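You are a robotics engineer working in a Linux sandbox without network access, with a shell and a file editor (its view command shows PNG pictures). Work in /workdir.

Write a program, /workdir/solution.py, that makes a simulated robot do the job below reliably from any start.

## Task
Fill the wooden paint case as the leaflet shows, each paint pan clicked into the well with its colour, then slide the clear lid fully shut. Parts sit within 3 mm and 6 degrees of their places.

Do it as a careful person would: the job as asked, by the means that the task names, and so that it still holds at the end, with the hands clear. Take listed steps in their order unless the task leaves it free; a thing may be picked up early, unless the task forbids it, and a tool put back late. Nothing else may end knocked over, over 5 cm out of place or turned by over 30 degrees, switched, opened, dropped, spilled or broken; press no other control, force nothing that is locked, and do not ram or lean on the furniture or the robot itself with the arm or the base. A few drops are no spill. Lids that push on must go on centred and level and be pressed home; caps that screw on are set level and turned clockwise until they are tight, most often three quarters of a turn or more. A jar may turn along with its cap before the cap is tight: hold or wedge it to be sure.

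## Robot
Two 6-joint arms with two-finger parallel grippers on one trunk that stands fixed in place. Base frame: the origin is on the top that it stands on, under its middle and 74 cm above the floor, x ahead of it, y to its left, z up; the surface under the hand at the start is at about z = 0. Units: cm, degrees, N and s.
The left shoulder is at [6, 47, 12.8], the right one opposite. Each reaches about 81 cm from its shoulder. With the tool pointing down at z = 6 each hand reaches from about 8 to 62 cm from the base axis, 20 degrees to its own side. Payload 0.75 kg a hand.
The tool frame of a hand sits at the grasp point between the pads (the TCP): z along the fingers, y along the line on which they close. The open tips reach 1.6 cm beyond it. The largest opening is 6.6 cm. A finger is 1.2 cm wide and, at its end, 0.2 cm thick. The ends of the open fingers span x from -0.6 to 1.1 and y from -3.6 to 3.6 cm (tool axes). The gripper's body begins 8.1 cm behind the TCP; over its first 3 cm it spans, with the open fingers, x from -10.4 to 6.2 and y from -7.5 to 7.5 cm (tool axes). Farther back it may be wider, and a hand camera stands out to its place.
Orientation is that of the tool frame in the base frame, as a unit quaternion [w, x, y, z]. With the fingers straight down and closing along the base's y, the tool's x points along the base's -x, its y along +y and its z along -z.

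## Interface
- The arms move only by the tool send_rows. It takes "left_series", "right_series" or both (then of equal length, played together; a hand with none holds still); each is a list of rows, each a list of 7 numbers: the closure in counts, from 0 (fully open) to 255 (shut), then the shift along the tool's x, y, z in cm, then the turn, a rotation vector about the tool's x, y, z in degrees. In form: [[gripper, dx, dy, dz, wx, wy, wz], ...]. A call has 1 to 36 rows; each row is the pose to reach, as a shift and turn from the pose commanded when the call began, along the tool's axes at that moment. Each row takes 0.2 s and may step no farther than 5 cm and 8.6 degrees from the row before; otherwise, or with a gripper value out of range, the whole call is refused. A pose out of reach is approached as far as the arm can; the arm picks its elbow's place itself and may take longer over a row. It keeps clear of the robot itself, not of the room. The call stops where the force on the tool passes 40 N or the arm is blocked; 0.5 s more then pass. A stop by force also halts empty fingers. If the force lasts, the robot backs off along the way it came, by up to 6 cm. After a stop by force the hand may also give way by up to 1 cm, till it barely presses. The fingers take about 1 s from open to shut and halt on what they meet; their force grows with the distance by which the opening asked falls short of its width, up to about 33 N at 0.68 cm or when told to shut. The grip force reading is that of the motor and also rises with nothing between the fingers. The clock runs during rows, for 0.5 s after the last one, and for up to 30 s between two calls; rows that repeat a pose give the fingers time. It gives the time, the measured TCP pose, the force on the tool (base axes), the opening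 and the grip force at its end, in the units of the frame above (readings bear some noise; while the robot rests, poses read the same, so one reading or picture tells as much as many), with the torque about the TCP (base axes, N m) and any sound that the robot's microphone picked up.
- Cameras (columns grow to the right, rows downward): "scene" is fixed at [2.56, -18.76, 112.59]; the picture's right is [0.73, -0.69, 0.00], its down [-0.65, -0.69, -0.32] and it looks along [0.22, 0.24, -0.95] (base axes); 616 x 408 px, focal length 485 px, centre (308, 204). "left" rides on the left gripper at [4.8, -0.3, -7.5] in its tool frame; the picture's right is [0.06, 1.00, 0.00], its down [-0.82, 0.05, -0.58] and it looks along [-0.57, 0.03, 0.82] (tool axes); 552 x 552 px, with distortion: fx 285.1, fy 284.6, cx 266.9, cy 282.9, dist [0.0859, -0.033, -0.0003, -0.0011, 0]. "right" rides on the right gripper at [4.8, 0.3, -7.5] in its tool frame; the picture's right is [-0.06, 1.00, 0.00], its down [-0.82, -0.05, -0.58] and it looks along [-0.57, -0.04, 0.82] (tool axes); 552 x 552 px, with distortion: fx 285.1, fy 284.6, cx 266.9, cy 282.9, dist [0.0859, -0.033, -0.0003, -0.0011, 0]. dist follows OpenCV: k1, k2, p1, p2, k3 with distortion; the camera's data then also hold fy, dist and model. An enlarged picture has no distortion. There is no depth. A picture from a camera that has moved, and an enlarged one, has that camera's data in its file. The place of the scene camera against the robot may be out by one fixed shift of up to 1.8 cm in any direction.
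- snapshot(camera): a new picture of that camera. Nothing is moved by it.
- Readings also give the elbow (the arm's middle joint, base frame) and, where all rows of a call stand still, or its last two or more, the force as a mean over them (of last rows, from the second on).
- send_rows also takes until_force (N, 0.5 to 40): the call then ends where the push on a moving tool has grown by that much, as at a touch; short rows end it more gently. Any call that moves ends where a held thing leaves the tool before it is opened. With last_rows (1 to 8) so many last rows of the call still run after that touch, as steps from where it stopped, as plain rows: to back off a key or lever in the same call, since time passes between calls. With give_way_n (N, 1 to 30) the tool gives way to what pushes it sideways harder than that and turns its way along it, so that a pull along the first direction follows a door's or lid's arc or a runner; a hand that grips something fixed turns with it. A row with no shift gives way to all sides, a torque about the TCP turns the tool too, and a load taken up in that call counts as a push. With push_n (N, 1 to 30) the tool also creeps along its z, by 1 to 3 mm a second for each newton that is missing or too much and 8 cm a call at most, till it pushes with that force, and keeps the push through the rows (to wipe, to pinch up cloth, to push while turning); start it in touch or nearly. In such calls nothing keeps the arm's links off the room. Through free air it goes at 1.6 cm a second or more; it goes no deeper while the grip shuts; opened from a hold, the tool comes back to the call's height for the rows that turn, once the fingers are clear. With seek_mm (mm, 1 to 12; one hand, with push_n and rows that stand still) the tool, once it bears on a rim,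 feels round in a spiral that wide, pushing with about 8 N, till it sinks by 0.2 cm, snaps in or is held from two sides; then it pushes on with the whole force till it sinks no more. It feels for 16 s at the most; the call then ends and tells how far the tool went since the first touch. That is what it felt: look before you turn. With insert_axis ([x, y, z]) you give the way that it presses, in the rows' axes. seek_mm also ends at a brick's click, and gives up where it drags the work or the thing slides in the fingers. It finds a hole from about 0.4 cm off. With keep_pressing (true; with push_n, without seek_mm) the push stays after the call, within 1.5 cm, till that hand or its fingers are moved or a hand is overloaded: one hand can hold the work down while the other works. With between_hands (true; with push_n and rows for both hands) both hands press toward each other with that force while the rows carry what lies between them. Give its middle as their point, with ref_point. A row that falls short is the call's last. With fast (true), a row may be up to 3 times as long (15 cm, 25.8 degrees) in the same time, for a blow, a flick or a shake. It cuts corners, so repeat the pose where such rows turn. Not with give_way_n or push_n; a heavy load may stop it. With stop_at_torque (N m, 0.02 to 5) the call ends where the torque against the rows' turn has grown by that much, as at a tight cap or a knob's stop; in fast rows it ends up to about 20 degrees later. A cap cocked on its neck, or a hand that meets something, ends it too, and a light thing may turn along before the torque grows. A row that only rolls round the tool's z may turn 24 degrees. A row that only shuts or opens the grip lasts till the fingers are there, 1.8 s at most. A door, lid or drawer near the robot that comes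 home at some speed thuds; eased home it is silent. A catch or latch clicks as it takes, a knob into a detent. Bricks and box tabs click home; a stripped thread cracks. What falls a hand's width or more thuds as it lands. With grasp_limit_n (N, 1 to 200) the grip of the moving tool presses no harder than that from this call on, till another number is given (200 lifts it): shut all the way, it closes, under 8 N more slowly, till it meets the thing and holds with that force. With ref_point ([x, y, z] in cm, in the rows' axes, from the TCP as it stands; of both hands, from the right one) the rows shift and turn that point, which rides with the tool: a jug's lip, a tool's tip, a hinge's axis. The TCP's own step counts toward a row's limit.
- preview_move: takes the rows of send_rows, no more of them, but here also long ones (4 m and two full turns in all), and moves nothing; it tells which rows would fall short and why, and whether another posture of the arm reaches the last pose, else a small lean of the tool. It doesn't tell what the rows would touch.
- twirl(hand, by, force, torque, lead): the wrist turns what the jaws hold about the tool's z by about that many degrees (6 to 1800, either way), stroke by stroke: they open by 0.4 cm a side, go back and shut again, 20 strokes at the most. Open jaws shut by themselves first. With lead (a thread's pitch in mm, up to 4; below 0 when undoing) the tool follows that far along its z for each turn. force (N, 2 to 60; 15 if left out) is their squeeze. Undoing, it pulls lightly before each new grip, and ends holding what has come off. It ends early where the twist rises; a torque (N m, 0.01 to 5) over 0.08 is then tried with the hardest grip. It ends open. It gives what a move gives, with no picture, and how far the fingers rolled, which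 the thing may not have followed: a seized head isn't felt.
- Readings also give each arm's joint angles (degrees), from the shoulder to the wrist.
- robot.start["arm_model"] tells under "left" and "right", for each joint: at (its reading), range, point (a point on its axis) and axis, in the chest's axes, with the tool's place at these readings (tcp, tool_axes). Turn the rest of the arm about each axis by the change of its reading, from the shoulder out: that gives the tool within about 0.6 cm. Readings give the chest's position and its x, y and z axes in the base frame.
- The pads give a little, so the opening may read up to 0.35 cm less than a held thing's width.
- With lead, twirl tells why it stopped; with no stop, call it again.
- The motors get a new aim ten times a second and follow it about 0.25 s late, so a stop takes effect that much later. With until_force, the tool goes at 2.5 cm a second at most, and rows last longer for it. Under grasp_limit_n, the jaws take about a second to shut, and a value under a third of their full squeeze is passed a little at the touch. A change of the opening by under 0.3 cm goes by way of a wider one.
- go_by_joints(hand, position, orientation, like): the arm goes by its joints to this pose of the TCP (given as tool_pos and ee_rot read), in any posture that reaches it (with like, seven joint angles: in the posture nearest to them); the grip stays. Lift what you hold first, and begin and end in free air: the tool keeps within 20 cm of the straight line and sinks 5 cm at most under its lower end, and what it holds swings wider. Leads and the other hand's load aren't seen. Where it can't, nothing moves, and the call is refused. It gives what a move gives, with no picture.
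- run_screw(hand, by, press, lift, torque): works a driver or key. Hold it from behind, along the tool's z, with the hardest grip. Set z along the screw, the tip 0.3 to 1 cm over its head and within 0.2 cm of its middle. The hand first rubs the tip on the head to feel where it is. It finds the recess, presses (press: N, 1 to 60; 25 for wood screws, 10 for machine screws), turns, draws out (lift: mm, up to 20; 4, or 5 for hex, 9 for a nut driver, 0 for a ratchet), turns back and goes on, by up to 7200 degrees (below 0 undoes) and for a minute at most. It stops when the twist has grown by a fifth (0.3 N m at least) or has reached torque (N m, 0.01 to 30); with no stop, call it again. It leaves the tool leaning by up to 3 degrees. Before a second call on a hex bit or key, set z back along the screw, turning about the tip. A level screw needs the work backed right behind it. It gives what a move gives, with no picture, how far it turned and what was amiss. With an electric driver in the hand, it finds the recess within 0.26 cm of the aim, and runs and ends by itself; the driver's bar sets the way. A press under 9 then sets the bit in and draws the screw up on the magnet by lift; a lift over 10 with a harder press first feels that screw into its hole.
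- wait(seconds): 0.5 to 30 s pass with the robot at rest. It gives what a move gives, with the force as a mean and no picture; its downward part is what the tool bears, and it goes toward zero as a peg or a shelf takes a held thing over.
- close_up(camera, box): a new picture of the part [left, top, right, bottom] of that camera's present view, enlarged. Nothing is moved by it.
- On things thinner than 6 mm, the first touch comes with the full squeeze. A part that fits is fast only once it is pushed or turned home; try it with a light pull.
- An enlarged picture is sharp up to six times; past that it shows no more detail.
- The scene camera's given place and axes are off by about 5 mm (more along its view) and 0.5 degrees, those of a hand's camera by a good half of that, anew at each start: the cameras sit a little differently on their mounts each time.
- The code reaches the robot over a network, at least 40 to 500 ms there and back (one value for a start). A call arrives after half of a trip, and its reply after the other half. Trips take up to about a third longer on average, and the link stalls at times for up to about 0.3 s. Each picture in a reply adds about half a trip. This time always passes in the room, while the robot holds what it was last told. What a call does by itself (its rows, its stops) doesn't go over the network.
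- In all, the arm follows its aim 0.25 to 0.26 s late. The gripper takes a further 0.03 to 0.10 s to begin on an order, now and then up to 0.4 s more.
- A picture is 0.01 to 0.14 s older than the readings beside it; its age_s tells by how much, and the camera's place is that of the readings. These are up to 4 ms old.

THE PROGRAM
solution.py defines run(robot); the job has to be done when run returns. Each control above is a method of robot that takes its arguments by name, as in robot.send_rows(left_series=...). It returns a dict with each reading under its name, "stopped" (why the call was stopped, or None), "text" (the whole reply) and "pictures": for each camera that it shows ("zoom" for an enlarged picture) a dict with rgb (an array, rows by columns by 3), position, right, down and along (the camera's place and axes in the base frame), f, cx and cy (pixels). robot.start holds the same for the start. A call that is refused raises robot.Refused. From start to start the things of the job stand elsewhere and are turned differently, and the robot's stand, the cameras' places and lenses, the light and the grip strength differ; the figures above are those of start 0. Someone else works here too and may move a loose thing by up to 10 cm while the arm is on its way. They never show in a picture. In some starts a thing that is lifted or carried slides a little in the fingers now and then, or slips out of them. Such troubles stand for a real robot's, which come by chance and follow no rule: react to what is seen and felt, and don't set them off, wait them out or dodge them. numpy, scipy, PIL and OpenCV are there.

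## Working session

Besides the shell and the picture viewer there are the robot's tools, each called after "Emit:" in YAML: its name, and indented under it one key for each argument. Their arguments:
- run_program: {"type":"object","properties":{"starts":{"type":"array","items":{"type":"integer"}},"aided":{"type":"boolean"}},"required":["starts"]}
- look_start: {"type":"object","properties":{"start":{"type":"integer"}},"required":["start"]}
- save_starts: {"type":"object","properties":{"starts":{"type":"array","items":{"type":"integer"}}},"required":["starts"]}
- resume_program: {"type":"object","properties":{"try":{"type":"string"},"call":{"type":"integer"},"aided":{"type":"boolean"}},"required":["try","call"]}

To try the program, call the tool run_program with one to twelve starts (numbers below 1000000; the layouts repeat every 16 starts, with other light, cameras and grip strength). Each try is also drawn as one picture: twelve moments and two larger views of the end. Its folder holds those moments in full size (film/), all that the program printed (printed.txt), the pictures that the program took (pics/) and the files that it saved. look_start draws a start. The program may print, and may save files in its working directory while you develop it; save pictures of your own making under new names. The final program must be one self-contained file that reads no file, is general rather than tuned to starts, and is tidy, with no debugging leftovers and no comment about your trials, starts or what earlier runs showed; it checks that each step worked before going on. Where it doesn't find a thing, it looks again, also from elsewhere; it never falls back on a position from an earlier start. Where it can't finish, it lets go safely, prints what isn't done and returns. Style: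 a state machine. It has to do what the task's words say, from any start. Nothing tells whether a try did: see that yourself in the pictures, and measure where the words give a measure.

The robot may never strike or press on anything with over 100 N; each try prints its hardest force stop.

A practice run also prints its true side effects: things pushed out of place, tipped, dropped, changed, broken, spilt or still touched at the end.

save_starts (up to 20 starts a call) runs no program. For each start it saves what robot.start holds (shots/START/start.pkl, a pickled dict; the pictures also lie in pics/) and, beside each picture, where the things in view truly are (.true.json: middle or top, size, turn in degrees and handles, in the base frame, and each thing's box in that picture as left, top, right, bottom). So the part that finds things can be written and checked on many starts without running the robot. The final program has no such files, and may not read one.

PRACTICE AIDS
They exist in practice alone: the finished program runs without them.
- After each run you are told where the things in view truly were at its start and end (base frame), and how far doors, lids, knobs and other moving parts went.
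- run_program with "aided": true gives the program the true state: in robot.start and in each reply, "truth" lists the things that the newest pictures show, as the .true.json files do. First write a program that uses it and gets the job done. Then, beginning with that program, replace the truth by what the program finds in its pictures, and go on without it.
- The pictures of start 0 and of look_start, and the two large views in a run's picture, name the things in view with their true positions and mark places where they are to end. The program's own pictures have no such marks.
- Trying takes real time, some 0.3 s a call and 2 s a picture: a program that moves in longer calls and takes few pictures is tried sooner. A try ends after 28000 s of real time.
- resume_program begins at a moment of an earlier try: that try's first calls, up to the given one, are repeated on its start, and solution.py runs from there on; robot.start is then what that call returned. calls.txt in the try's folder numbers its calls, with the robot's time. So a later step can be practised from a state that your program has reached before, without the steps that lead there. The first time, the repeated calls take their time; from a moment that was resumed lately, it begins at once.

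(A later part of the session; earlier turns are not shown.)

```bash
cd /workdir && cat src/40_find.py
```

```text
# ---------------------------------------------------------------------------------------------
# Finding things in a picture
# ---------------------------------------------------------------------------------------------

LEVEL = [0.8, 0.8, 0.06, 0.2, 0.2, 6]


def guesses_for(view, name, floor, covers):
    """Rough poses of a part, were it to stand at height floor."""
    if name == "palette":
        return [T for match, T in view.find_outline(PALETTE_RIM, floor, covers)[:3] if match > 0.3]
    if name == "lid":
        found = [T for match, T in view.find_outline(LID_FRAME, floor, covers)[:2] if match > 0.2]
        return found + [T @ flat(0.65, 0, 180) for T in found]
    colour, z, lengths, widths = dict(
        eraser=(PINK, 1.0, (3.4, 6.2), (1.5, 4.2)),
        brush=(PAINT["red"], 0.6, (7.5, 12.5), (0.6, 2.2))).get(
        name, (PAINT.get(name), PAINT_LEVEL, (2.2, 3.7), (1.7, 3.5)))
    guesses = []
    for blob in view.patches(view.mask(*colour), least=40):
        middle, length, width, yaw = view.footprint(blob, floor + z)
        if lengths[0] < length < lengths[1] and widths[0] < width < widths[1]:
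            T = flat(*middle, yaw, floor)
            if name == "brush":
                guesses += [T @ flat(0, 0, flip) @ flat(-1.65, 0) for flip in (0, 180)]
            else:
                guesses += [T, T @ flat(0, 0, 90)] if name == "eraser" else [T]
    return guesses


def spot(view, name, covers, floor=0.0):
    """The best fit of a part that stands at height floor, or None."""
    edges, best = PARTS[name].edges, None
    for guess in guesses_for(view, name, floor, covers):
        distance = norm(guess[:3, 3] - view.eye)
        if distance < 60 and view.sees(apply(guess, edges(apply(inv(guess), view.eye))[:, :3]), covers).mean() > 0.5:
            fit = view.fit(edges, guess, LEVEL, np.clip(200 / distance, 5, 14), covers)
            if fit.score > 0.68 and (best is None or fit.score * fit.count > best.score * best.count):
                best = fit
    return best


def locate(view, name, scene):
    """Pose of a part that lies on the table or on the case, or None."""
    fit = spot(view, name, scene.covers())
    if fit:
        return levelled(fit.pose)
    walls = [] if name == "lid" else [solid.at(scene.case) for solid in (*CASE_WALLS, TRAY)]
    fits = []
    for floor in (GROOVE_FLOOR, CASE_TOP) if name == "lid" else (TRAY_TOP, WELL_FLOOR + 1.5):
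        fit = spot(view, name, scene.fixtures + walls, floor)
        if fit and apart(fit.pose, scene.case) < 22:
            fits.append((fit.score, levelled(fit.pose, floor)))
    return max(fits, key=lambda fit: fit[0])[1] if fits else None


def seated(view, case, name):
    """Whether the view shows the part in its place in the case."""
    seat = case @ PARTS[name].seat
    covers = [] if name == "lid" else [solid.at(case) for solid in (*CASE_WALLS, TRAY)]
    fit = view.fit(PARTS[name].edges, seat, [0.4, 0.3, 0.1, 1, 1, 3], 8, covers)
    error = untwist(inv(seat) @ fit.pose)
    log('seated', name, error, round(fit.score, 2), fit.count)  #dev
    return fit.score > 0.55 and norm(error[:2]) < 0.25 and abs(error[2]) < 0.25 and abs(error[5]) < 4


def spot_leaflet(views):
    """Pose of the leaflet, from the coloured discs printed on it."""
    found = [guess for view in views for guess in view.constellation(LEAFLET_MARKS, 0.12)[:1]
             if guess[0] >= 5]
    if not found:
        return None
    most = max(hits for hits, _ in found)
    return flat(*np.median([(*T[:2, 3], yaw_of(T)) for hits, T in found if hits >= most - 2], axis=0))


def spot_carton(views, covers):
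    """Pose of the stock carton: where its outline covers the most cardboard and the least else."""
    step, maps, seeds = 6, [], []
    for view in views:
        pixels = np.mgrid[:view.size[1]:step, :view.size[0]:step][::-1].reshape(2, -1).T
        places = view.on_plane(pixels, 0.0)
        usable = view.sees(places, covers, 1.0) & (norm(places - view.eye, axis=1) < 120)
        brown = view.mask(*CARDBOARD)[::step, ::step].astype(np.uint8)
        brown = cv2.morphologyEx(brown, cv2.MORPH_OPEN, np.ones((5, 5), np.uint8))
        maps.append(usable.reshape(brown.shape) * (2.0 * brown - 1))
        seeds += list(view.on_plane(pixels, 6.0)[maps[-1].ravel() > 0][::60, :2])

    def match(x):
        total, points = 0, apply(flat(*x), CARTON.points)
        for view, votes in zip(views, maps):
            if apply(view.back, points)[:, 2].min() > 3:
                outline = cv2.convexHull((view.project(points) / step).round().astype(np.int32))
                total += (cv2.fillConvexPoly(np.zeros(votes.shape), outline, 1) * votes).sum()
        return total

    seeds = [(*seed, 0.0) for seed in seeds if abs(seed[0]) < 75 and abs(seed[1]) < 65]
    if not seeds:
        return None
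    best = np.array(max(seeds, key=match))
    for stride in (4, 4, 2, 2, 1, 1, 0.5):
        best = max((best + d * stride for d in corners((-1, 0, 1), (-1, 0, 1), (-3, 0, 3))), key=match)
    return flat(*best) if match(best) > 200 else None


def spot_case(view, filled, expected=None, loose=False, covers=()):
    """The fit of the case, looked for where it is expected and then by its coloured discs."""
    sigma = [1.5, 1.5, 2, 4, 4, 5] if loose else [0.6, 0.6, 0.07, 0.25, 0.25, 3]

    def fit_from(guess, least):
        parts = [solid.at(guess @ PARTS[name].seat).grown(-0.25) for name in filled if name != "lid"
                 for solid in PARTS[name].solids]
        fit = view.fit(lambda eye: case_edges(eye, filled), guess, sigma, 14 if loose else 9,
                       [*covers, *parts])
        return fit if fit.score > 0.62 and fit.count > least else None

    found = None if expected is None else fit_from(expected, 60)
    for _, guess in [] if found else view.constellation(case_marks(filled), 0.25 if loose else 0.08)[:3]:
        found = found or fit_from(guess, 90)
    return found


# ---------------------------------------------------------------------------------------------
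# Calibration
# ---------------------------------------------------------------------------------------------

# A camera's measured pose against the case, or against its own fingers if q is None.
Sighting = namedtuple("Sighting", "arm q camera weight")


def sighting(view, fit, q, floor):
    spread = inv(fit.weight + 1e-3 * np.eye(6)) + np.diag(np.square(floor))
    return Sighting(view.arm, q, inv(fit.pose) @ view.pose, np.linalg.cholesky(inv(spread)).T)


def finger_sighting(view):
    view.hand = []
    fit = view.fit(finger_edges, view.tool, [0.4, 0.4, 0.4, 0.3, 0.3, 0.3], 18)
    view.place()
    return [sighting(view, fit, None, [0.07] * 3 + [1.0] * 3)] if fit.score > 0.6 else []


def calibrate(arms, sightings, case):
    """Fit the arms' calibrations and the pose of the case to the sightings.

    Gives that pose, and for each sighting whether it agrees with the result.
    """
    def errors(x):
        back, cals = inv(flat(*x[:3])), x[3:].reshape(len(arms), -1)
        rows = list(cals / CAL_SIGMA)
        for arm, q, camera, weight in sightings:
            cal = cals[arms.index(arm)]
            model = arm.mount @ twist(cal[6:12]) if q is None else back @ arm.camera(q, cal)
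            rows.append(weight @ untwist(model @ inv(camera)))
        return np.concatenate(rows)

    start = np.concatenate([(*case[:2, 3], yaw_of(case)), *(arm.cal for arm in arms)])
    x = least_squares(errors, least_squares(errors, start, method="lm").x, loss="cauchy", f_scale=3).x
    for arm, cal in zip(arms, x[3:].reshape(len(arms), -1)):
        arm.cal = cal
    misses = norm(errors(x)[len(x) - 3:].reshape(-1, 6), axis=1)
    log('misses', misses.round(0))  #dev
    return flat(*x[:3]), misses < 12
```

```bash
cd /workdir && cat src/50_plan.py
```

```text
# ---------------------------------------------------------------------------------------------
# Planning
# ---------------------------------------------------------------------------------------------

PAD = np.array([0.2, 0.0, 1.15])
HOVER = 5.0
CLEAR_SIGHT = np.array([-0.2, 0.0, 0.98])  # the middle of what a hand camera sees past the fingers

PITCHES = (0, 12, -12, 24, -24, 35, -35)

# hold: pose of the thing in the tool frame.  source: where it lies.  spot: where it is to be put
# on the table, or None if it goes into the case.
Plan = namedtuple("Plan", "cost arm pitch hold width opening source spot")


def hold_for(grip, flip, pitch):
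    """Pose of a part in the tool frame when it is held by the given grip."""
    lean = math.radians(pitch)
    height = grip.tips + 0.7 * abs(math.sin(lean)) + (FINGERTIP - PAD[2]) * math.cos(lean)
    return inv(tool_down((grip.x, grip.y, height), grip.closing - 90 + flip, pitch) @ pose(-PAD))


def spins_of(name):
    """The turns after which a part looks the same."""
    return [flat(0, 0, spin) for spin in range(0, 360, PARTS[name].period)]


def load_points(solids, hold):
    """Points on the edges of a held part, in the tool frame."""
    points = []
    for solid in solids:
        low, high = solid.points.min(axis=0), solid.points.max(axis=0)
        axes = [np.linspace(a, b, 2 + int((b - a) / 2.5)) for a, b in zip(low, high)]
        points.append(corners(*axes))
    return apply(hold, np.concatenate(points))


def clearance(points, solids):
    return min(solid.distance(points).min() for solid in solids)


def drag_path(start, end):
    """Poses of the case on its way across the table: it is shifted first and then turned."""
    shift, spin = end[:3, 3] - start[:3, 3], wrap(yaw_of(end) - yaw_of(start))
    shifts = [pose(shift * share) @ start for share in np.linspace(0, 1, 2 + int(norm(shift) / 2))]
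    return shifts + [shifts[-1] @ flat(0, 0, a) for a in np.linspace(0, spin, 2 + int(abs(spin) / 6))[1:]]


class Scene:
    """What is known of the table, and the planning of moves in it."""

    def __init__(self, arms):
        self.arms = arms
        self.case = None
        self.fixtures = MAST + [solid.at(flat(*arm.shoulder[:2])) for arm in arms for solid in ARM_BASE]
        self.loose = {}
        self.filled = []
        self.failures = Counter()  # of parts, by arm and pitch

    def covers(self):
        return self.fixtures + [CASE_BLOCK.at(self.case)]

    def obstacles(self, arm, without=()):
        solids = [solid.grown(1.0) for solid in self.fixtures]
        if "hand" not in without:
            solids += [solid for other in self.arms if other is not arm for solid in other.solids(other.q)]
        places = dict(self.loose)
        if self.case is not None and "case" not in without:
            solids += [solid.at(self.case) for solid in CASE_WALLS]
            places.update({name: self.case @ PARTS[name].seat for name in self.filled})
        return solids + [solid.at(T) for name, T in places.items() if name not in without
                         for solid in PARTS[name].solids]

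    def stance_cost(self, arm, T, hand, solids, least=0.12, rises=(0, 1.5, HOVER)):
        """How awkward it is to come down on the tool pose T; infinite if it cannot be done."""
        path = [arm.joints(raised(T, rise)) for rise in rises]
        if any(q is None for q in path) or np.abs(path[0] - path[-1]).max() > 60:
            return math.inf
        room = min(clearance(arm.skin(q, hand), solids) for q in path)
        if room < least:
            return math.inf
        elbow, roll, bend = path[-1][2], abs(path[0][5]), min(q[4] for q in path)
        return (4 * max(0, 0.9 - room) + max(0, 55 - elbow) / 12 + max(0, 35 - bend) / 8
                + roll / 300 + max(0, roll - 152) / 4)

    def best_stance(self, arm, hold, places, width, solids):
        hand, back = hand_points(width), inv(hold)
        return min(((self.stance_cost(arm, T @ back, hand, solids), T) for T in places),
                   key=lambda option: option[0])

    def run_in_cost(self, arm, hold):
        """How awkward it is to slide the lid in."""
        hand, solids = hand_points(2.5), self.obstacles(arm, ["case", "lid", "hand"])
        points = load_points(PARTS["lid"].solids, self.case @ LID_ENTRY @ flat(1.5, 0))
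        if clearance(points, solids) < 0:
            return math.inf
        return max(self.stance_cost(arm, self.case @ lid @ inv(hold), hand, solids, rises=(0, 2))
                   for lid in (LID_ENTRY @ flat(1.5, 0), LID_ENTRY @ flat(-10, 0), PARTS["lid"].seat))

    def placing_cost(self, name, arm, hold, width, spot=None):
        """How awkward it is to put a part, held like this, on a spot or into the case."""
        if name == "lid" and spot is None:
            return self.run_in_cost(arm, hold)
        end = self.case @ PARTS[name].seat if spot is None else spot
        return self.best_stance(arm, hold, [end @ spin for spin in spins_of(name)],
                                width + 0.5, self.obstacles(arm, [name, "hand"]))[0]

    def ways_to_hold(self, name):
        """Each arm, pitch, hold and width for a part, with what that choice costs."""
        grips, flips = PARTS[name].grips, (0, 180) if PARTS[name].period == 360 else (0,)
        for grip, pitch, arm, flip in itertools.product(grips, PITCHES, self.arms, flips):
            cost = abs(pitch) / 12 + 0.1 * (pitch < 0) + 1.5 * grips.index(grip)
            cost += 1.5 * self.failures[name, arm.side, pitch]
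            yield cost, arm, pitch, hold_for(grip, flip, pitch), grip.width

    def can_place(self, name, most=math.inf):
        return any(self.placing_cost(name, arm, hold, width) + abs(pitch) / 12 < most
                   for _, arm, pitch, hold, width in self.ways_to_hold(name) if abs(pitch) / 12 < most)

    def plan(self, name, source, spot=None):
        """The best way for one arm to take a part from source to a spot or into the case, or None."""
        best, least = None, math.inf
        for cost, arm, pitch, hold, width in self.ways_to_hold(name):
            cost += self.placing_cost(name, arm, hold, width, spot) if cost < least else 0
            for slack, extra in ((2.0, 0), (1.0, 1)):
                if cost + extra < least:
                    picking, start = self.best_stance(arm, hold, [source @ spin for spin in spins_of(name)],
                                                      width + slack, self.obstacles(arm, [name, "hand"]))
                    if cost + extra + picking < least:
                        least = cost + extra + picking
                        best = Plan(least, arm, pitch, hold, width, width + slack, start, spot)
        return best

    def free_spots(self, name, near):
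        """Level poses at which a part would lie clear of everything else, the nearest first."""
        part, solids = PARTS[name], self.obstacles(None, [name, "hand"]) + [CASE_BLOCK.at(self.case)]
        points = load_points(part.solids, np.eye(4))
        spots = [flat(x, y, yaw) for x in range(16, 50, 4) for y in range(-40, 41, 4)
                 for yaw in range(0, part.period, 45)]
        for spot in sorted(spots, key=lambda spot: apart(spot, near)):
            if clearance(apply(spot, points), solids) > 2.5:
                yield spot

    def plan_relay(self, name, source):
        """A way to take a part to a free spot from which it can be taken into the case, or None."""
        options = []
        for spot in itertools.islice(self.free_spots(name, flat(28, 0)), 120):
            second = self.plan(name, spot)
            first = second and self.plan(name, source, spot)
            if first:
                options.append((first.cost + second.cost, first))
                if options[-1][0] < 2.5 or len(options) > 10:
                    break
        return min(options, key=lambda option: option[0])[1] if options else None

    def plan_drag(self, name):
        """A way to drag the case by a wall to the nearest pose at which the part can go in, or None."""
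        hand, solids = hand_points(2.4), self.obstacles(None, ["case", "hand"])
        skin, trial = load_points([CASE_BLOCK], np.eye(4)), copy.copy(self)
        room = min(0.5, clearance(apply(self.case, skin), solids) - 0.2)
        moves = corners(range(-16, 17, 4), range(-16, 17, 4), range(-180, 180, 15))
        for dx, dy, spin in sorted(moves, key=lambda move: norm(move / (5, 5, 30))):
            spot = pose((dx, dy, 0)) @ self.case @ flat(0, 0, spin)
            path = drag_path(self.case, spot)
            if any(clearance(apply(T, skin), solids) < room for T in path[::-1]):
                continue
            for error in ((0, 0, 0), (1.5, 0, 5), (1.5, 0, -5)):
                trial.case = spot @ flat(*error)
                if not trial.can_place(name, 2.5):
                    break
            else:
                plans = []
                for arm, grip, flip, pitch in itertools.product(self.arms, CASE_GRIPS, (0, 180), PITCHES[:3]):
                    hold = hold_for(grip, flip, pitch)
                    cost = max(self.stance_cost(arm, T @ inv(hold), hand, solids) for T in path)
                    if cost < 2 and np.abs(np.diff([arm.joints(T @ inv(hold)) for T in path], axis=0)).max() < 30:
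                        cost += abs(pitch) / 12 + 1.5 * self.failures[name, arm.side, pitch]
                        plans.append(Plan(cost, arm, pitch, hold, grip.width, 2.4, self.case, spot))
                if plans:
                    return min(plans, key=lambda plan: plan.cost)
        return None

    def viewpoint(self, arm, points, keep_off=()):
        """A tool pose from which the hand camera has a good view of the points, or None."""
        middle, hand, solids = points.mean(axis=0), hand_points(WIDEST), [*self.obstacles(arm), *keep_off]
        covers = self.obstacles(arm, ["case", *PARTS])
        options = []
        for distance, pitch, roll in itertools.product((19, 23, 28), range(-12, 61, 12), range(-135, 136, 45)):
            T = tool_down(middle, arm.heading(middle), pitch) @ flat(0, 0, roll)
            T = T @ pose(-arm.mount[:3, 3] - distance * CLEAR_SIGHT)
            cost = self.stance_cost(arm, T, hand, solids, least=2.0, rises=(0,))
            if cost < math.inf:
                hidden = 1 - arm.last_view.from_joints(arm.joints(T)).sees(points, covers).mean()
                options.append((10 * hidden + cost + distance / 8 + abs(pitch) / 40, T))
        return min(options, key=lambda option: option[0])[1] if options else None

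    def route(self, arm, goal, hand, solids, hold=None):
        """A clear joint path to the goal: up and in if need be, across, and out and down."""
        start, end = arm.tool, arm.joints(goal)
        if end is None:
            raise Trouble(f"the {arm.side} hand cannot reach where it has to go")

        def via(T, height, radius):
            out = T[:2, 3] - arm.shoulder[:2]
            return pose((*(out * min(0, radius / norm(out) - 1)), max(0, height - T[2, 3]))) @ T

        def across(A, B):
            first, last = arm.joints(A), arm.joints(B)
            if first is None or last is None:
                return None
            path = []
            for share in np.linspace(0, 1, 2 + int(np.abs(last - first).max() / 3))[1:]:
                q = first + share * (last - first)
                T = arm.forward(q)
                T[2, 3] = A[2, 3] + share * (B[2, 3] - A[2, 3])
                if hold is not None and 0 < share < 1:
                    up = (T @ hold)[:3, 2]
                    T[:3, :3] = turn(*np.degrees(np.cross(up, UP))) @ T[:3, :3]
                mended = arm.joints(T)
                path.append(mended if mended is not None and np.abs(mended - q).max() < 30 else q)
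            return path

        near = [clearance(arm.skin(q, hand), solids) - 0.15 for q in (arm.q, end)]
        options = itertools.product((0, 8, 10, 13, 18, 24, 30), (99, 50, 43, 36, 28))
        for height, radius in sorted(options, key=lambda o: o[0] + 0.4 * (55 - min(o[1], 55))):
            A, B = via(start, height, radius), via(goal, height, radius)
            legs = [arm.line(start, A), across(A, B), arm.line(B, goal)]
            if all(legs) and all(clearance(arm.skin(q, hand), solids) > min(1.5, margin)
                                 for leg, margin in zip(legs, (near[0], 1.5, near[1])) for q in leg):
                return legs[0] + legs[1] + legs[2]
        raise Trouble(f"there is no clear way for the {arm.side} hand")
```

```bash
cd /workdir && cat src/60_job.py
```

```text
# ---------------------------------------------------------------------------------------------
# The job
# ---------------------------------------------------------------------------------------------

# Where the hands look from: distance and bearing (toward the middle) from the shoulder, height,
# pitch and roll.
OVERVIEW = [(40, 50, 30, 8, 0), (40, 18, 30, 5, 0), (22, 25, 25, 0, 0), (22, 75, 25, 0, 0), (36, 82, 28, 0, 0)]
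FURTHER_VIEWS = [(r, bearing, z, pitch, roll) for r, z, pitch, roll in
                 ((34, 22, 0, 90), (46, 20, 12, 0), (34, 22, 0, -90), (24, 16, -10, 0))
                 for bearing in (95, 65, 35, 5)]
# Views of the case for the calibration: distance short of it, height, pitch and roll.
CASE_VIEWS = [(0, 13, 0, -140), (0, 13, 0, -65), (2, 11, 25, 0), (0, 11, 0, 0), (0, 13, 0, 70),
              (0, 15, 0, 140), (8, 19, 0, 0)]
IN_HAND = [0.3, 0.3, 0.2, 3, 3, 3]
PATIENCE = 6


class Job:
    """The state machine.  Each state is a method that gives the next state."""

    def __init__(self, robot):
        self.robot = robot
        self.arms = [Arm(robot, side) for side in ("left", "right")]
        self.scene = Scene(self.arms)
        self.views = []
        self.troubles = Counter()
        self.name = "case"    # what is being worked on
        self.arm = None       # the working arm
        self.plan = None
        self.hold = None      # pose of the held part in the tool frame
        self.goal = None      # the pose that the part is being brought to

    def run(self, state):
        while state:
            log('STATE', state.__name__, self.name); checkpoint(self, state.__name__)  #dev
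            try:
                state = state()
            except (Trouble, self.robot.Refused) as trouble:
                print(f"Trouble: {trouble}.")
                self.troubles[self.name] += 1
                if isinstance(trouble, Missing):
                    self.scene.loose.pop(self.name, None)
                state = self.recover if self.troubles[self.name] <= PATIENCE else self.give_up

    # Moving and looking

    def travel(self, arm, goal, without=()):
        """Go to a pose by a clear way, with the part in hand if there is one."""
        hand, hold = hand_points(arm.width), self.hold if arm is self.arm else None
        if hold is not None:
            hand = np.r_[hand, load_points(PARTS[self.name].solids, hold)]
        path = self.scene.route(arm, goal, hand, self.scene.obstacles(arm, without), hold)
        if not arm.follow(path, 3.4 if hold is None else 2.4):
            raise Trouble(f"the {arm.side} arm was stopped on its way")

    def rise(self, arm, height, speed=2.0):
        """Go straight up till the fingertips are at that height."""
        lacking = height - apply(arm.tool, (0, 0, FINGERTIP))[2]
        if lacking > 0:
            arm.glide(raised(arm.tool, lacking), speed)

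    def use(self, arm):
        """Make this the working arm, with the other one out of its way."""
        if self.arm not in (None, arm):
            self.park(self.arm)
        self.arm = arm

    def park(self, arm):
        self.travel(arm, tool_down(arm.shoulder * (1, 1, 0) + (22, 0, 24)))

    def look_from(self, arm, radius, bearing, height, pitch, roll):
        """A view from a place given by distance and bearing from the shoulder, if the arm gets there."""
        heading = -arm.sign * bearing
        place = arm.shoulder * (1, 1, 0) + turn(z=heading) @ (radius, 0, height)
        self.use(arm)
        try:
            self.travel(arm, tool_down(place, heading, pitch) @ flat(0, 0, roll))
        except Trouble:
            log('no view', arm.side, radius, bearing, height, pitch, roll)  #dev
            return None
        return arm.look()

    def views_of(self, place, arms):
        """Views of a place, first from near by and then of the whole table."""
        arms = sorted(arms, key=lambda arm: norm(place - arm.shoulder) - 12 * (arm is self.arm))
        for arm in arms:
            distance, bearing = norm((place - arm.shoulder)[:2]), -arm.sign * arm.heading(place)
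            for height, roll in ((17, 0), (13, 90), (13, -90)) if distance < 70 else ():
                radius = np.clip(distance - 2, 20, 55)
                yield self.look_from(arm, radius, bearing, height, max(0, 1.6 * (radius - 47)), roll)
        for places in (OVERVIEW, FURTHER_VIEWS):
            for arm in arms:
                for place in places:
                    yield self.look_from(arm, *place)

    def held_solids(self, view):
        solids = [] if self.hold is None else PARTS[self.name].solids
        return [solid.at(view.tool @ self.hold) for solid in solids]

    def see_case(self, view):
        """The case as this view shows it, or None.  Keeps the scene up to date."""
        fit = spot_case(view, self.scene.filled, self.scene.case, covers=self.held_solids(view))
        log('case', fit and (untwist(inv(self.scene.case) @ fit.pose), round(fit.score, 2), fit.count))  #dev
        if fit:
            self.scene.case = levelled(fit.pose)
        return fit and fit.pose

    def see_held(self, view):
        """Measure how the part sits in the fingers."""
        if not self.holds_something():
            raise Trouble(f"the {self.name} has slipped out of the fingers")
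        fit = view.fit(PARTS[self.name].edges, view.tool @ self.hold, IN_HAND, 12)
        log('held', untwist(inv(view.tool @ self.hold) @ fit.pose), round(fit.score, 2), fit.count)  #dev
        if fit.score < 0.55:
            raise Trouble(f"the {self.name} is not in the fingers as it was")
        self.hold = inv(view.tool) @ fit.pose

    def holds_something(self):
        return self.arm.closure == 255 and self.arm.width > 0.1

    # Getting to know the arms and the table

    def wake(self):
        for arm in self.arms:
            arm.sync()
            arm.grip(WIDEST)
        for arm in self.arms:
            self.park(arm)
            arm.balance = white_balance(self.robot.snapshot(camera=arm.side)["pictures"][arm.side]["rgb"])
        return self.find_case

    def find_case(self):
        for place in OVERVIEW + FURTHER_VIEWS:
            for arm in self.arms:
                view = self.look_from(arm, *place)
                fit = view and spot_case(view, (), loose=True)
                if fit:
                    self.scene.case = levelled(fit.pose)
                    return self.calibrate
        raise Trouble("the case is not to be seen")

    def calibrate(self):
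        sightings, self.views = [], []
        for arm in sorted(self.arms, key=lambda arm: arm is not self.arm):
            out = self.scene.case[:3, 3] - arm.shoulder
            distance, bearing = norm(out[:2]), -arm.sign * arm.heading(self.scene.case[:3, 3])
            views = []
            for short, height, pitch, roll in CASE_VIEWS:
                radius = min(distance - short, 60)
                lean = max(pitch, 1.6 * (radius - 50) + height - 12, 2 * (distance - radius - 10))
                views.append(self.look_from(arm, radius, bearing, height, min(lean, 35), roll))
            views += [self.look_from(arm, *place) for place in OVERVIEW]
            for view in filter(None, views):
                fit = spot_case(view, (), loose=True)
                if fit:
                    sightings.append(sighting(view, fit, view.q, [0.015] * 3 + [0.08] * 3))
                self.views.append(view)
            for view in self.views[-2:]:
                sightings += finger_sighting(view)
        case, agreed = calibrate(self.arms, sightings, self.scene.case)
        for arm in self.arms:
            votes = [vote for vote, seen in zip(agreed, sightings) if seen.arm is arm]
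            if sum(votes) < max(6, 0.75 * len(votes)):
                raise Trouble("the views of the case do not agree")
        self.scene.case = case
        log('case', untwist(self.scene.case), *(arm.cal for arm in self.arms))  #dev
        return self.survey

    def survey(self):
        scene = self.scene
        for view in self.views:
            view.place()
        leaflet = spot_leaflet(self.views)
        if leaflet is not None:
            scene.fixtures.append(LEAFLET.at(leaflet))
        carton = spot_carton(self.views, scene.covers())
        if carton is not None:
            scene.fixtures.append(CARTON.at(carton).grown(0.7))
        log('leaflet', leaflet is not None and untwist(leaflet), 'carton', carton is not None and untwist(carton))  #dev
        high = [view for view in self.views if view.eye[2] > 25]
        for name in PARTS:
            fits = list(filter(None, (spot(view, name, scene.covers()) for view in high)))
            if fits:
                scene.loose[name] = levelled(max(fits, key=lambda fit: fit.count * fit.score ** 2).pose)
            log(name, len(fits), fits and untwist(scene.loose[name])[[0, 1, 5]])  #dev
        self.views = []
        return self.choose

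    # Fetching a part

    def choose(self):
        todo = [name for name in PARTS if name not in self.scene.filled]
        if not todo:
            return self.finish
        self.name = todo[0]
        return self.approach if self.name in self.scene.loose else self.search

    def search(self):
        scene, name = self.scene, self.name
        self.arm.closure = 0
        for view in filter(None, self.views_of(self.arm.tool[:3, 3], self.arms)):
            self.see_case(view)
            place = locate(view, name, scene)
            if place is not None:
                log('found', untwist(place)); tr(self, name, False)  #dev
                scene.loose[name] = place
                return self.approach
        raise Trouble(f"the {name} is not to be seen")

    def approach(self):
        scene, name = self.scene, self.name
        source = scene.loose[name]
        if not scene.can_place(name):
            return self.take_case
        self.plan = plan = scene.plan(name, source) or scene.plan_relay(name, source)
        if plan is None:
            raise Trouble(f"no hand can take the {name} to its place")
        log('plan', name, plan.arm.side, round(plan.cost, 2), untwist(plan.source @ inv(plan.hold))[:3], 'pitch', plan.pitch, 'relay', plan.spot is not None and untwist(plan.spot))  #dev
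        self.hover()
        return self.grasp

    def hover(self):
        """Bring the opened fingers over what the plan has them take."""
        plan = self.plan
        self.use(plan.arm)
        plan.arm.closure = closure_for(plan.opening)
        self.travel(plan.arm, raised(plan.source @ inv(plan.hold), HOVER))

    def close_on(self, goal, what):
        """Come down to the goal and shut the fingers."""
        arm, width = self.arm, self.plan.width
        arm.glide(raised(goal, 2.0), 1.5)
        arm.settle(raised(goal, 2.0), PAD, (0.2, 0.2, 0.6, 2, 2, 2))
        arm.glide(raised(goal, 0.5), 0.7)
        if arm.lower(goal, PAD) > 0.35:
            raise Trouble(f"the fingers do not get down round the {what}")
        arm.grip(0)
        log('grasped', arm.miss(goal, PAD), arm.width)  #dev
        if not width - 0.45 < arm.width < width + 0.3 or not self.holds_something():
            raise Trouble(f"the fingers did not close on the {what}")

    def grasp(self):
        arm, name, plan = self.arm, self.name, self.plan
        fit = arm.look().fit(PARTS[name].edges, plan.source, LEVEL, 14)
        log('part', untwist(inv(plan.source) @ fit.pose), round(fit.score, 2), fit.count)  #dev
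        if fit.score < 0.6:
            raise Missing(f"the {name} is no longer where it was seen")
        source = levelled(fit.pose, plan.source[2, 3])
        goal = source @ inv(plan.hold)
        self.close_on(goal, name)
        self.hold = inv(arm.tool) @ source
        self.hold[1, 3] = plan.hold[1, 3]
        del self.scene.loose[name]
        if self.in_grooves():
            return self.shut_lid
        if not arm.glide(raised(arm.tool, max(1.5, CASE_TOP + 1 - source[2, 3])), 1.5):
            raise Trouble(f"the {name} was not lifted")
        if plan.spot is not None:
            return self.set_down
        return self.carry_lid if name == "lid" else self.carry

    def bring_over(self, target, height):
        """Carry the held part to above the target, turned as suits the arm.  Gives that turn of it."""
        arm, scene = self.arm, self.scene
        places = [target @ spin for spin in spins_of(self.name)]
        cost, place = scene.best_stance(arm, self.hold, places, self.plan.width + 0.5,
                                        scene.obstacles(arm, [self.name]))
        if cost == math.inf:
            raise Trouble(f"the {self.name} cannot be put in its place as it is held")
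        self.travel(arm, raised(place @ inv(self.hold), height))
        return inv(target) @ place

    def release(self):
        self.hold = None
        self.arm.grip(self.plan.width + 0.7, self.arm.aim)

    def set_down(self):
        arm = self.arm
        place = self.plan.spot @ self.bring_over(self.plan.spot, 5.3)
        with suppress(Trouble):
            self.see_held(arm.look())
        goal = place @ inv(self.hold)
        arm.glide(raised(goal, 0.8), 1.0)
        arm.lower(raised(goal, -0.15), self.hold[:3, 3], 3.0)
        self.scene.loose[self.name] = levelled(arm.tool @ self.hold)
        self.release()
        self.rise(arm, 6)
        tr(self, self.name)  #dev
        return self.choose

    # Moving the case, where a part cannot go in as it stands

    def take_case(self):
        scene = self.scene
        self.plan = plan = scene.plan_drag(self.name)
        if plan is None:
            raise Trouble(f"the case cannot be moved to where the {self.name} can go in")
        log('drag', plan.arm.side, round(plan.cost, 2), untwist(inv(plan.hold)), untwist(plan.spot))  #dev
        self.hover()
        if self.see_case(self.arm.look()) is None or shifted(scene.case, plan.source) > 1.5:
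            return self.regain_case
        self.close_on(scene.case @ inv(plan.hold), "wall of the case")
        return self.drag_case

    def drag_case(self):
        arm, plan = self.arm, self.plan
        path = [arm.joints(T @ inv(plan.hold)) for T in drag_path(plan.source, plan.spot)[1:]]
        arm.follow(path, 0.6)
        self.scene.case = levelled(arm.tool @ plan.hold)
        tr(self, 'lid')  #dev
        self.release()
        self.rise(arm, 8)
        return self.regain_case

    def regain_case(self):
        arms = self.arms if self.hold is None else [self.arm]
        for view in filter(None, self.views_of(self.scene.case[:3, 3], arms)):
            if self.see_case(view) is not None:
                return self.choose if self.hold is None else self.carry_lid if self.name == "lid" else self.carry
        raise Trouble("the case is not to be seen")

    # Putting a part in the case

    def carry(self):
        arm, scene, seat = self.arm, self.scene, PARTS[self.name].seat
        spin = self.bring_over(scene.case @ seat, 4.3)
        expected, view = scene.case, arm.look()
        self.see_held(view)
        case = self.see_case(view)
        if case is None:
            return self.regain_case
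        if shifted(case, expected) > 1.0:
            return self.carry
        self.goal = case @ seat @ spin
        return self.insert

    def insert(self):
        arm, name = self.arm, self.name
        arm.glide(raised(self.goal @ inv(self.hold), 1.4), 1.2)
        self.see_held(arm.look())
        goal, point = self.goal @ inv(self.hold), self.hold[:3, 3]
        arm.settle(raised(goal, 1.2), point, (0.12, 0.12, 0.35, 1.5, 1.5, 1.0))
        arm.heard.clear()
        left = arm.lower(raised(goal, 0.1), point) + 0.1
        log('left', left, arm.miss(goal, point))  #dev
        if not self.holds_something():
            raise Trouble(f"the {name} has slipped out of the fingers")
        if left > 0.4:
            raise Trouble(f"the {name} does not go down into its place")
        self.release()
        return self.press if name in WELLS else self.check

    def press(self):
        """Push a pan home with the fingertips, harder and harder till it has clicked."""
        arm = self.arm
        goal = self.goal @ inv(self.plan.hold)
        goal = raised(goal, self.goal[2, 3] + PAINT_LEVEL - apply(goal, (0.35, 0, FINGERTIP))[2])
        arm.glide(raised(goal, 1.2), 1.2)
        arm.grip(0.4)
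        arm.glide(raised(goal, 0.2), 0.5)
        for force in (6, 10, 15, 20):
            arm.drive([arm.bear((0, 0, -force), PAD)] * 2)
            log('pressed', arm.miss(goal, PAD), arm.load(), arm.heard)  #dev
            if force >= 10 and any("snap" in sound for sound in arm.heard):
                break
        arm.glide(raised(goal, 1.0), 1.0)
        return self.check

    def check(self):
        arm, name, scene = self.arm, self.name, self.scene
        arm.closure = 0
        self.rise(arm, 9)
        view = arm.look()
        scene.filled.append(name)
        case = self.see_case(view)
        tr(self, name)  #dev
        if case is None or not seated(view, case, name):
            return self.inspect
        return self.inspect if len(scene.filled) == len(PARTS) - 1 else self.choose

    def inspect(self):
        """Look at the whole case from above and check each part that was put in."""
        scene = self.scene
        view, case = self.view_case()
        astray = [name for name in scene.filled if not seated(view, case, name)]
        scene.filled = [name for name in scene.filled if name not in astray]
        if astray:
            self.name = astray[0]
            raise Missing(f"the {self.name} does not sit in its place")
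        return self.choose

    def view_case(self):
        """A view of the whole case, and the case's pose in it."""
        scene = self.scene
        points = apply(scene.case, corners((-10, -3, 3, 10), (-7, 0, 7), (TRAY_TOP,)))
        for arm in (self.arm, self.helper):
            self.use(arm)
            goal = scene.viewpoint(arm, points)
            if goal is not None:
                arm.closure = 0
                self.travel(arm, goal)
                view = arm.look()
                case = self.see_case(view)
                if case is not None:
                    return view, case
        for view in filter(None, self.views_of(scene.case[:3, 3], self.arms)):
            if self.see_case(view) is not None:
                return self.view_case()
        raise Trouble("the case is not to be seen")

    # The lid

    @property
    def helper(self):
        return next(arm for arm in self.arms if arm is not self.arm)

    def in_grooves(self):
        """Whether the hand has the lid, with its nose under the lips of the case."""
        if self.name != "lid" or self.hold is None:
            return False
        nose = apply(inv(self.scene.case) @ self.arm.tool @ self.hold, LID_NOSE)
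        return nose[0] < LIPS_END and abs(nose[1]) < 1 and abs(nose[2] - GROOVE_FLOOR) < 0.5

    def watch(self):
        """Have the other hand look at the case and the lid.  Gives the lid's nose in the case's frame."""
        arm, view = self.arm, self.helper.look()
        covers = [HAND_BLOCK.at(arm.tool)]
        case = spot_case(view, self.scene.filled, self.scene.case, covers=covers)
        lid = view.fit(lid_edges, arm.tool @ self.hold, [0.5, 0.5, 0.4, 1.5, 2.5, 1.5], 14, covers)
        log('watch case', case and (untwist(inv(self.scene.case) @ case.pose), round(case.score, 2), case.count), 'lid', untwist(inv(arm.tool @ self.hold) @ lid.pose), round(lid.score, 2), lid.count)  #dev
        if case is None or lid.score < 0.55 or not self.holds_something():
            raise Trouble("the case and the lid are not seen where they should be")
        self.scene.case = levelled(case.pose)
        against = inv(case.pose) @ lid.pose
        self.hold = inv(arm.tool) @ self.scene.case @ against
        log('   nose', apply(against, LID_NOSE), 'knob', apply(against, (10, 0, 0)), rotvec(against[:3, :3])); tr(self, 'lid')  #dev
        return apply(against, LID_NOSE)

    def lid_goal(self, depth, nose=0.0, tail=0.0):
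        """The tool pose at which the lid is that far in, with its nose and tail that much too high."""
        slope = math.degrees((nose - tail) / 21)
        lid = LID_ENTRY @ pose(LID_NOSE + (-depth, 0, nose), turn(y=slope)) @ pose(-LID_NOSE)
        return self.scene.case @ lid @ inv(self.hold)

    def carry_lid(self):
        arm, helper, scene = self.arm, self.helper, self.scene
        self.see_held(arm.look())
        if scene.run_in_cost(arm, self.hold) == math.inf:
            raise Trouble("the lid cannot be slid in as it is held")
        self.travel(arm, self.lid_goal(-1.5, 2.2, 2.2))
        self.see_held(arm.look())
        mouth = apply(scene.case, corners((4, 9, 14, 19), (-8, 0, 8), (GROOVE_FLOOR,)))
        keep_off = [solid.grown(2.0) for solid in arm.solids(arm.joints(self.lid_goal(7.5)))]
        goal = scene.viewpoint(helper, mouth, keep_off)
        if goal is None:
            raise Trouble("the other hand cannot see the open end of the case")
        helper.closure = 0
        self.travel(helper, goal)
        return self.lay_lid

    def lay_lid(self):
        """Lay the lid's nose on the ledge in front of the grooves."""
        arm, expected = self.arm, self.scene.case
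        self.watch()
        if shifted(self.scene.case, expected) > 1.5:
            self.park(self.helper)
            return self.carry_lid
        arm.glide(self.lid_goal(0, 0.9, 1.2), 1.0)
        for _ in range(3):
            self.watch()
            goal, nose = self.lid_goal(0, 0.8, 1.1), apply(self.hold, LID_NOSE)
            if norm(arm.miss(goal, nose)[:2]) < 0.2:
                break
            arm.settle(goal, nose, (0.12, 0.12, 0.25, 1.0, 1.0, 0.7))
        for sink in (0.2, 0.45, 0.7):
            arm.glide(self.lid_goal(0, -sink, 0.3), 0.4)
            _, y, z = self.watch()
            if abs(y) < 0.3 and abs(z - GROOVE_FLOOR) < 0.12:
                return self.enter_lid
        raise Trouble("the lid's nose does not lie on the ledge")

    def enter_lid(self):
        for depth, sink in ((3.0, 0.1), (7.5, 0.0)):
            self.arm.glide(self.lid_goal(depth, -sink, sink), 0.5)
            if self.watch()[0] > LIPS_END + 2 - depth or not self.in_grooves():
                raise Trouble("the lid does not run in its grooves")
        return self.shut_lid

    def shut_lid(self):
        """Push the lid home with the fingers loose round its knob, so that it cannot jam."""
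        arm = self.arm
        arm.grip(2.3)
        self.park(self.helper)
        near, home, back = (self.lid_goal(depth, 0.3, 0.3) for depth in (19.5, 22.5, 21.5))
        if (inv(self.scene.case) @ arm.tool @ self.hold)[0, 3] > 3:
            arm.glide(near, 1.0)
        arm.glide(home, 0.3)
        tr(self, 'lid')  #dev
        arm.glide(back, 0.5)
        self.hold = None
        self.rise(arm, 8, 1.0)
        return self.check_lid

    def check_lid(self):
        self.scene.filled.append("lid")
        return self.inspect

    # Troubles and endings

    def recover(self):
        """Get clear; then try again with the part as it is held, or begin afresh with it."""
        for arm in self.arms:
            arm.sync()
        if self.name == "case":
            return self.wake
        arm, scene = self.arm, self.scene
        if self.plan is not None:
            scene.failures[self.name, arm.side, self.plan.pitch] += 1
        if self.hold is None or not self.holds_something():
            self.hold = None
            arm.grip(min(arm.width + 0.7, WIDEST))
            self.rise(arm, 8)
            return self.choose
        if self.in_grooves():
            arm.glide(self.lid_goal(-0.3, 0.1, 0.2), 0.6)
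        arm.glide(raised(arm.tool, max(0.5, CASE_TOP + 1.5 - (arm.tool @ self.hold)[2, 3])), 1.0)
        self.park(self.helper)
        if self.troubles[self.name] % 2 and self.plan.spot is None:
            return self.regain_case if self.name == "lid" else self.carry
        return self.put_aside

    def put_aside(self):
        scene, name = self.scene, self.name
        for spot in scene.free_spots(name, self.arm.tool @ self.hold):
            if scene.placing_cost(name, self.arm, self.hold, self.plan.width, spot) < 2:
                self.plan = self.plan._replace(spot=spot)
                return self.set_down
        raise Trouble(f"there is no free spot for the {name}")

    def give_up(self):
        with suppress(Trouble, self.robot.Refused):
            if self.hold is not None and self.holds_something() and not self.in_grooves():
                self.put_aside()()
        return self.finish

    def finish(self):
        self.hold = None
        for arm in self.arms:
            with suppress(Trouble, self.robot.Refused):
                arm.grip(min(arm.width + 0.7, WIDEST))
                self.rise(arm, 8)
                self.park(arm)
        todo = [name for name in PARTS if name not in self.scene.filled]
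        print("Not in place: " + ", ".join(todo) + "." if todo else "The case is filled and its lid is shut.")
        return None


def run(robot):
    job = Job(robot)
    job.run(job.wake)
```

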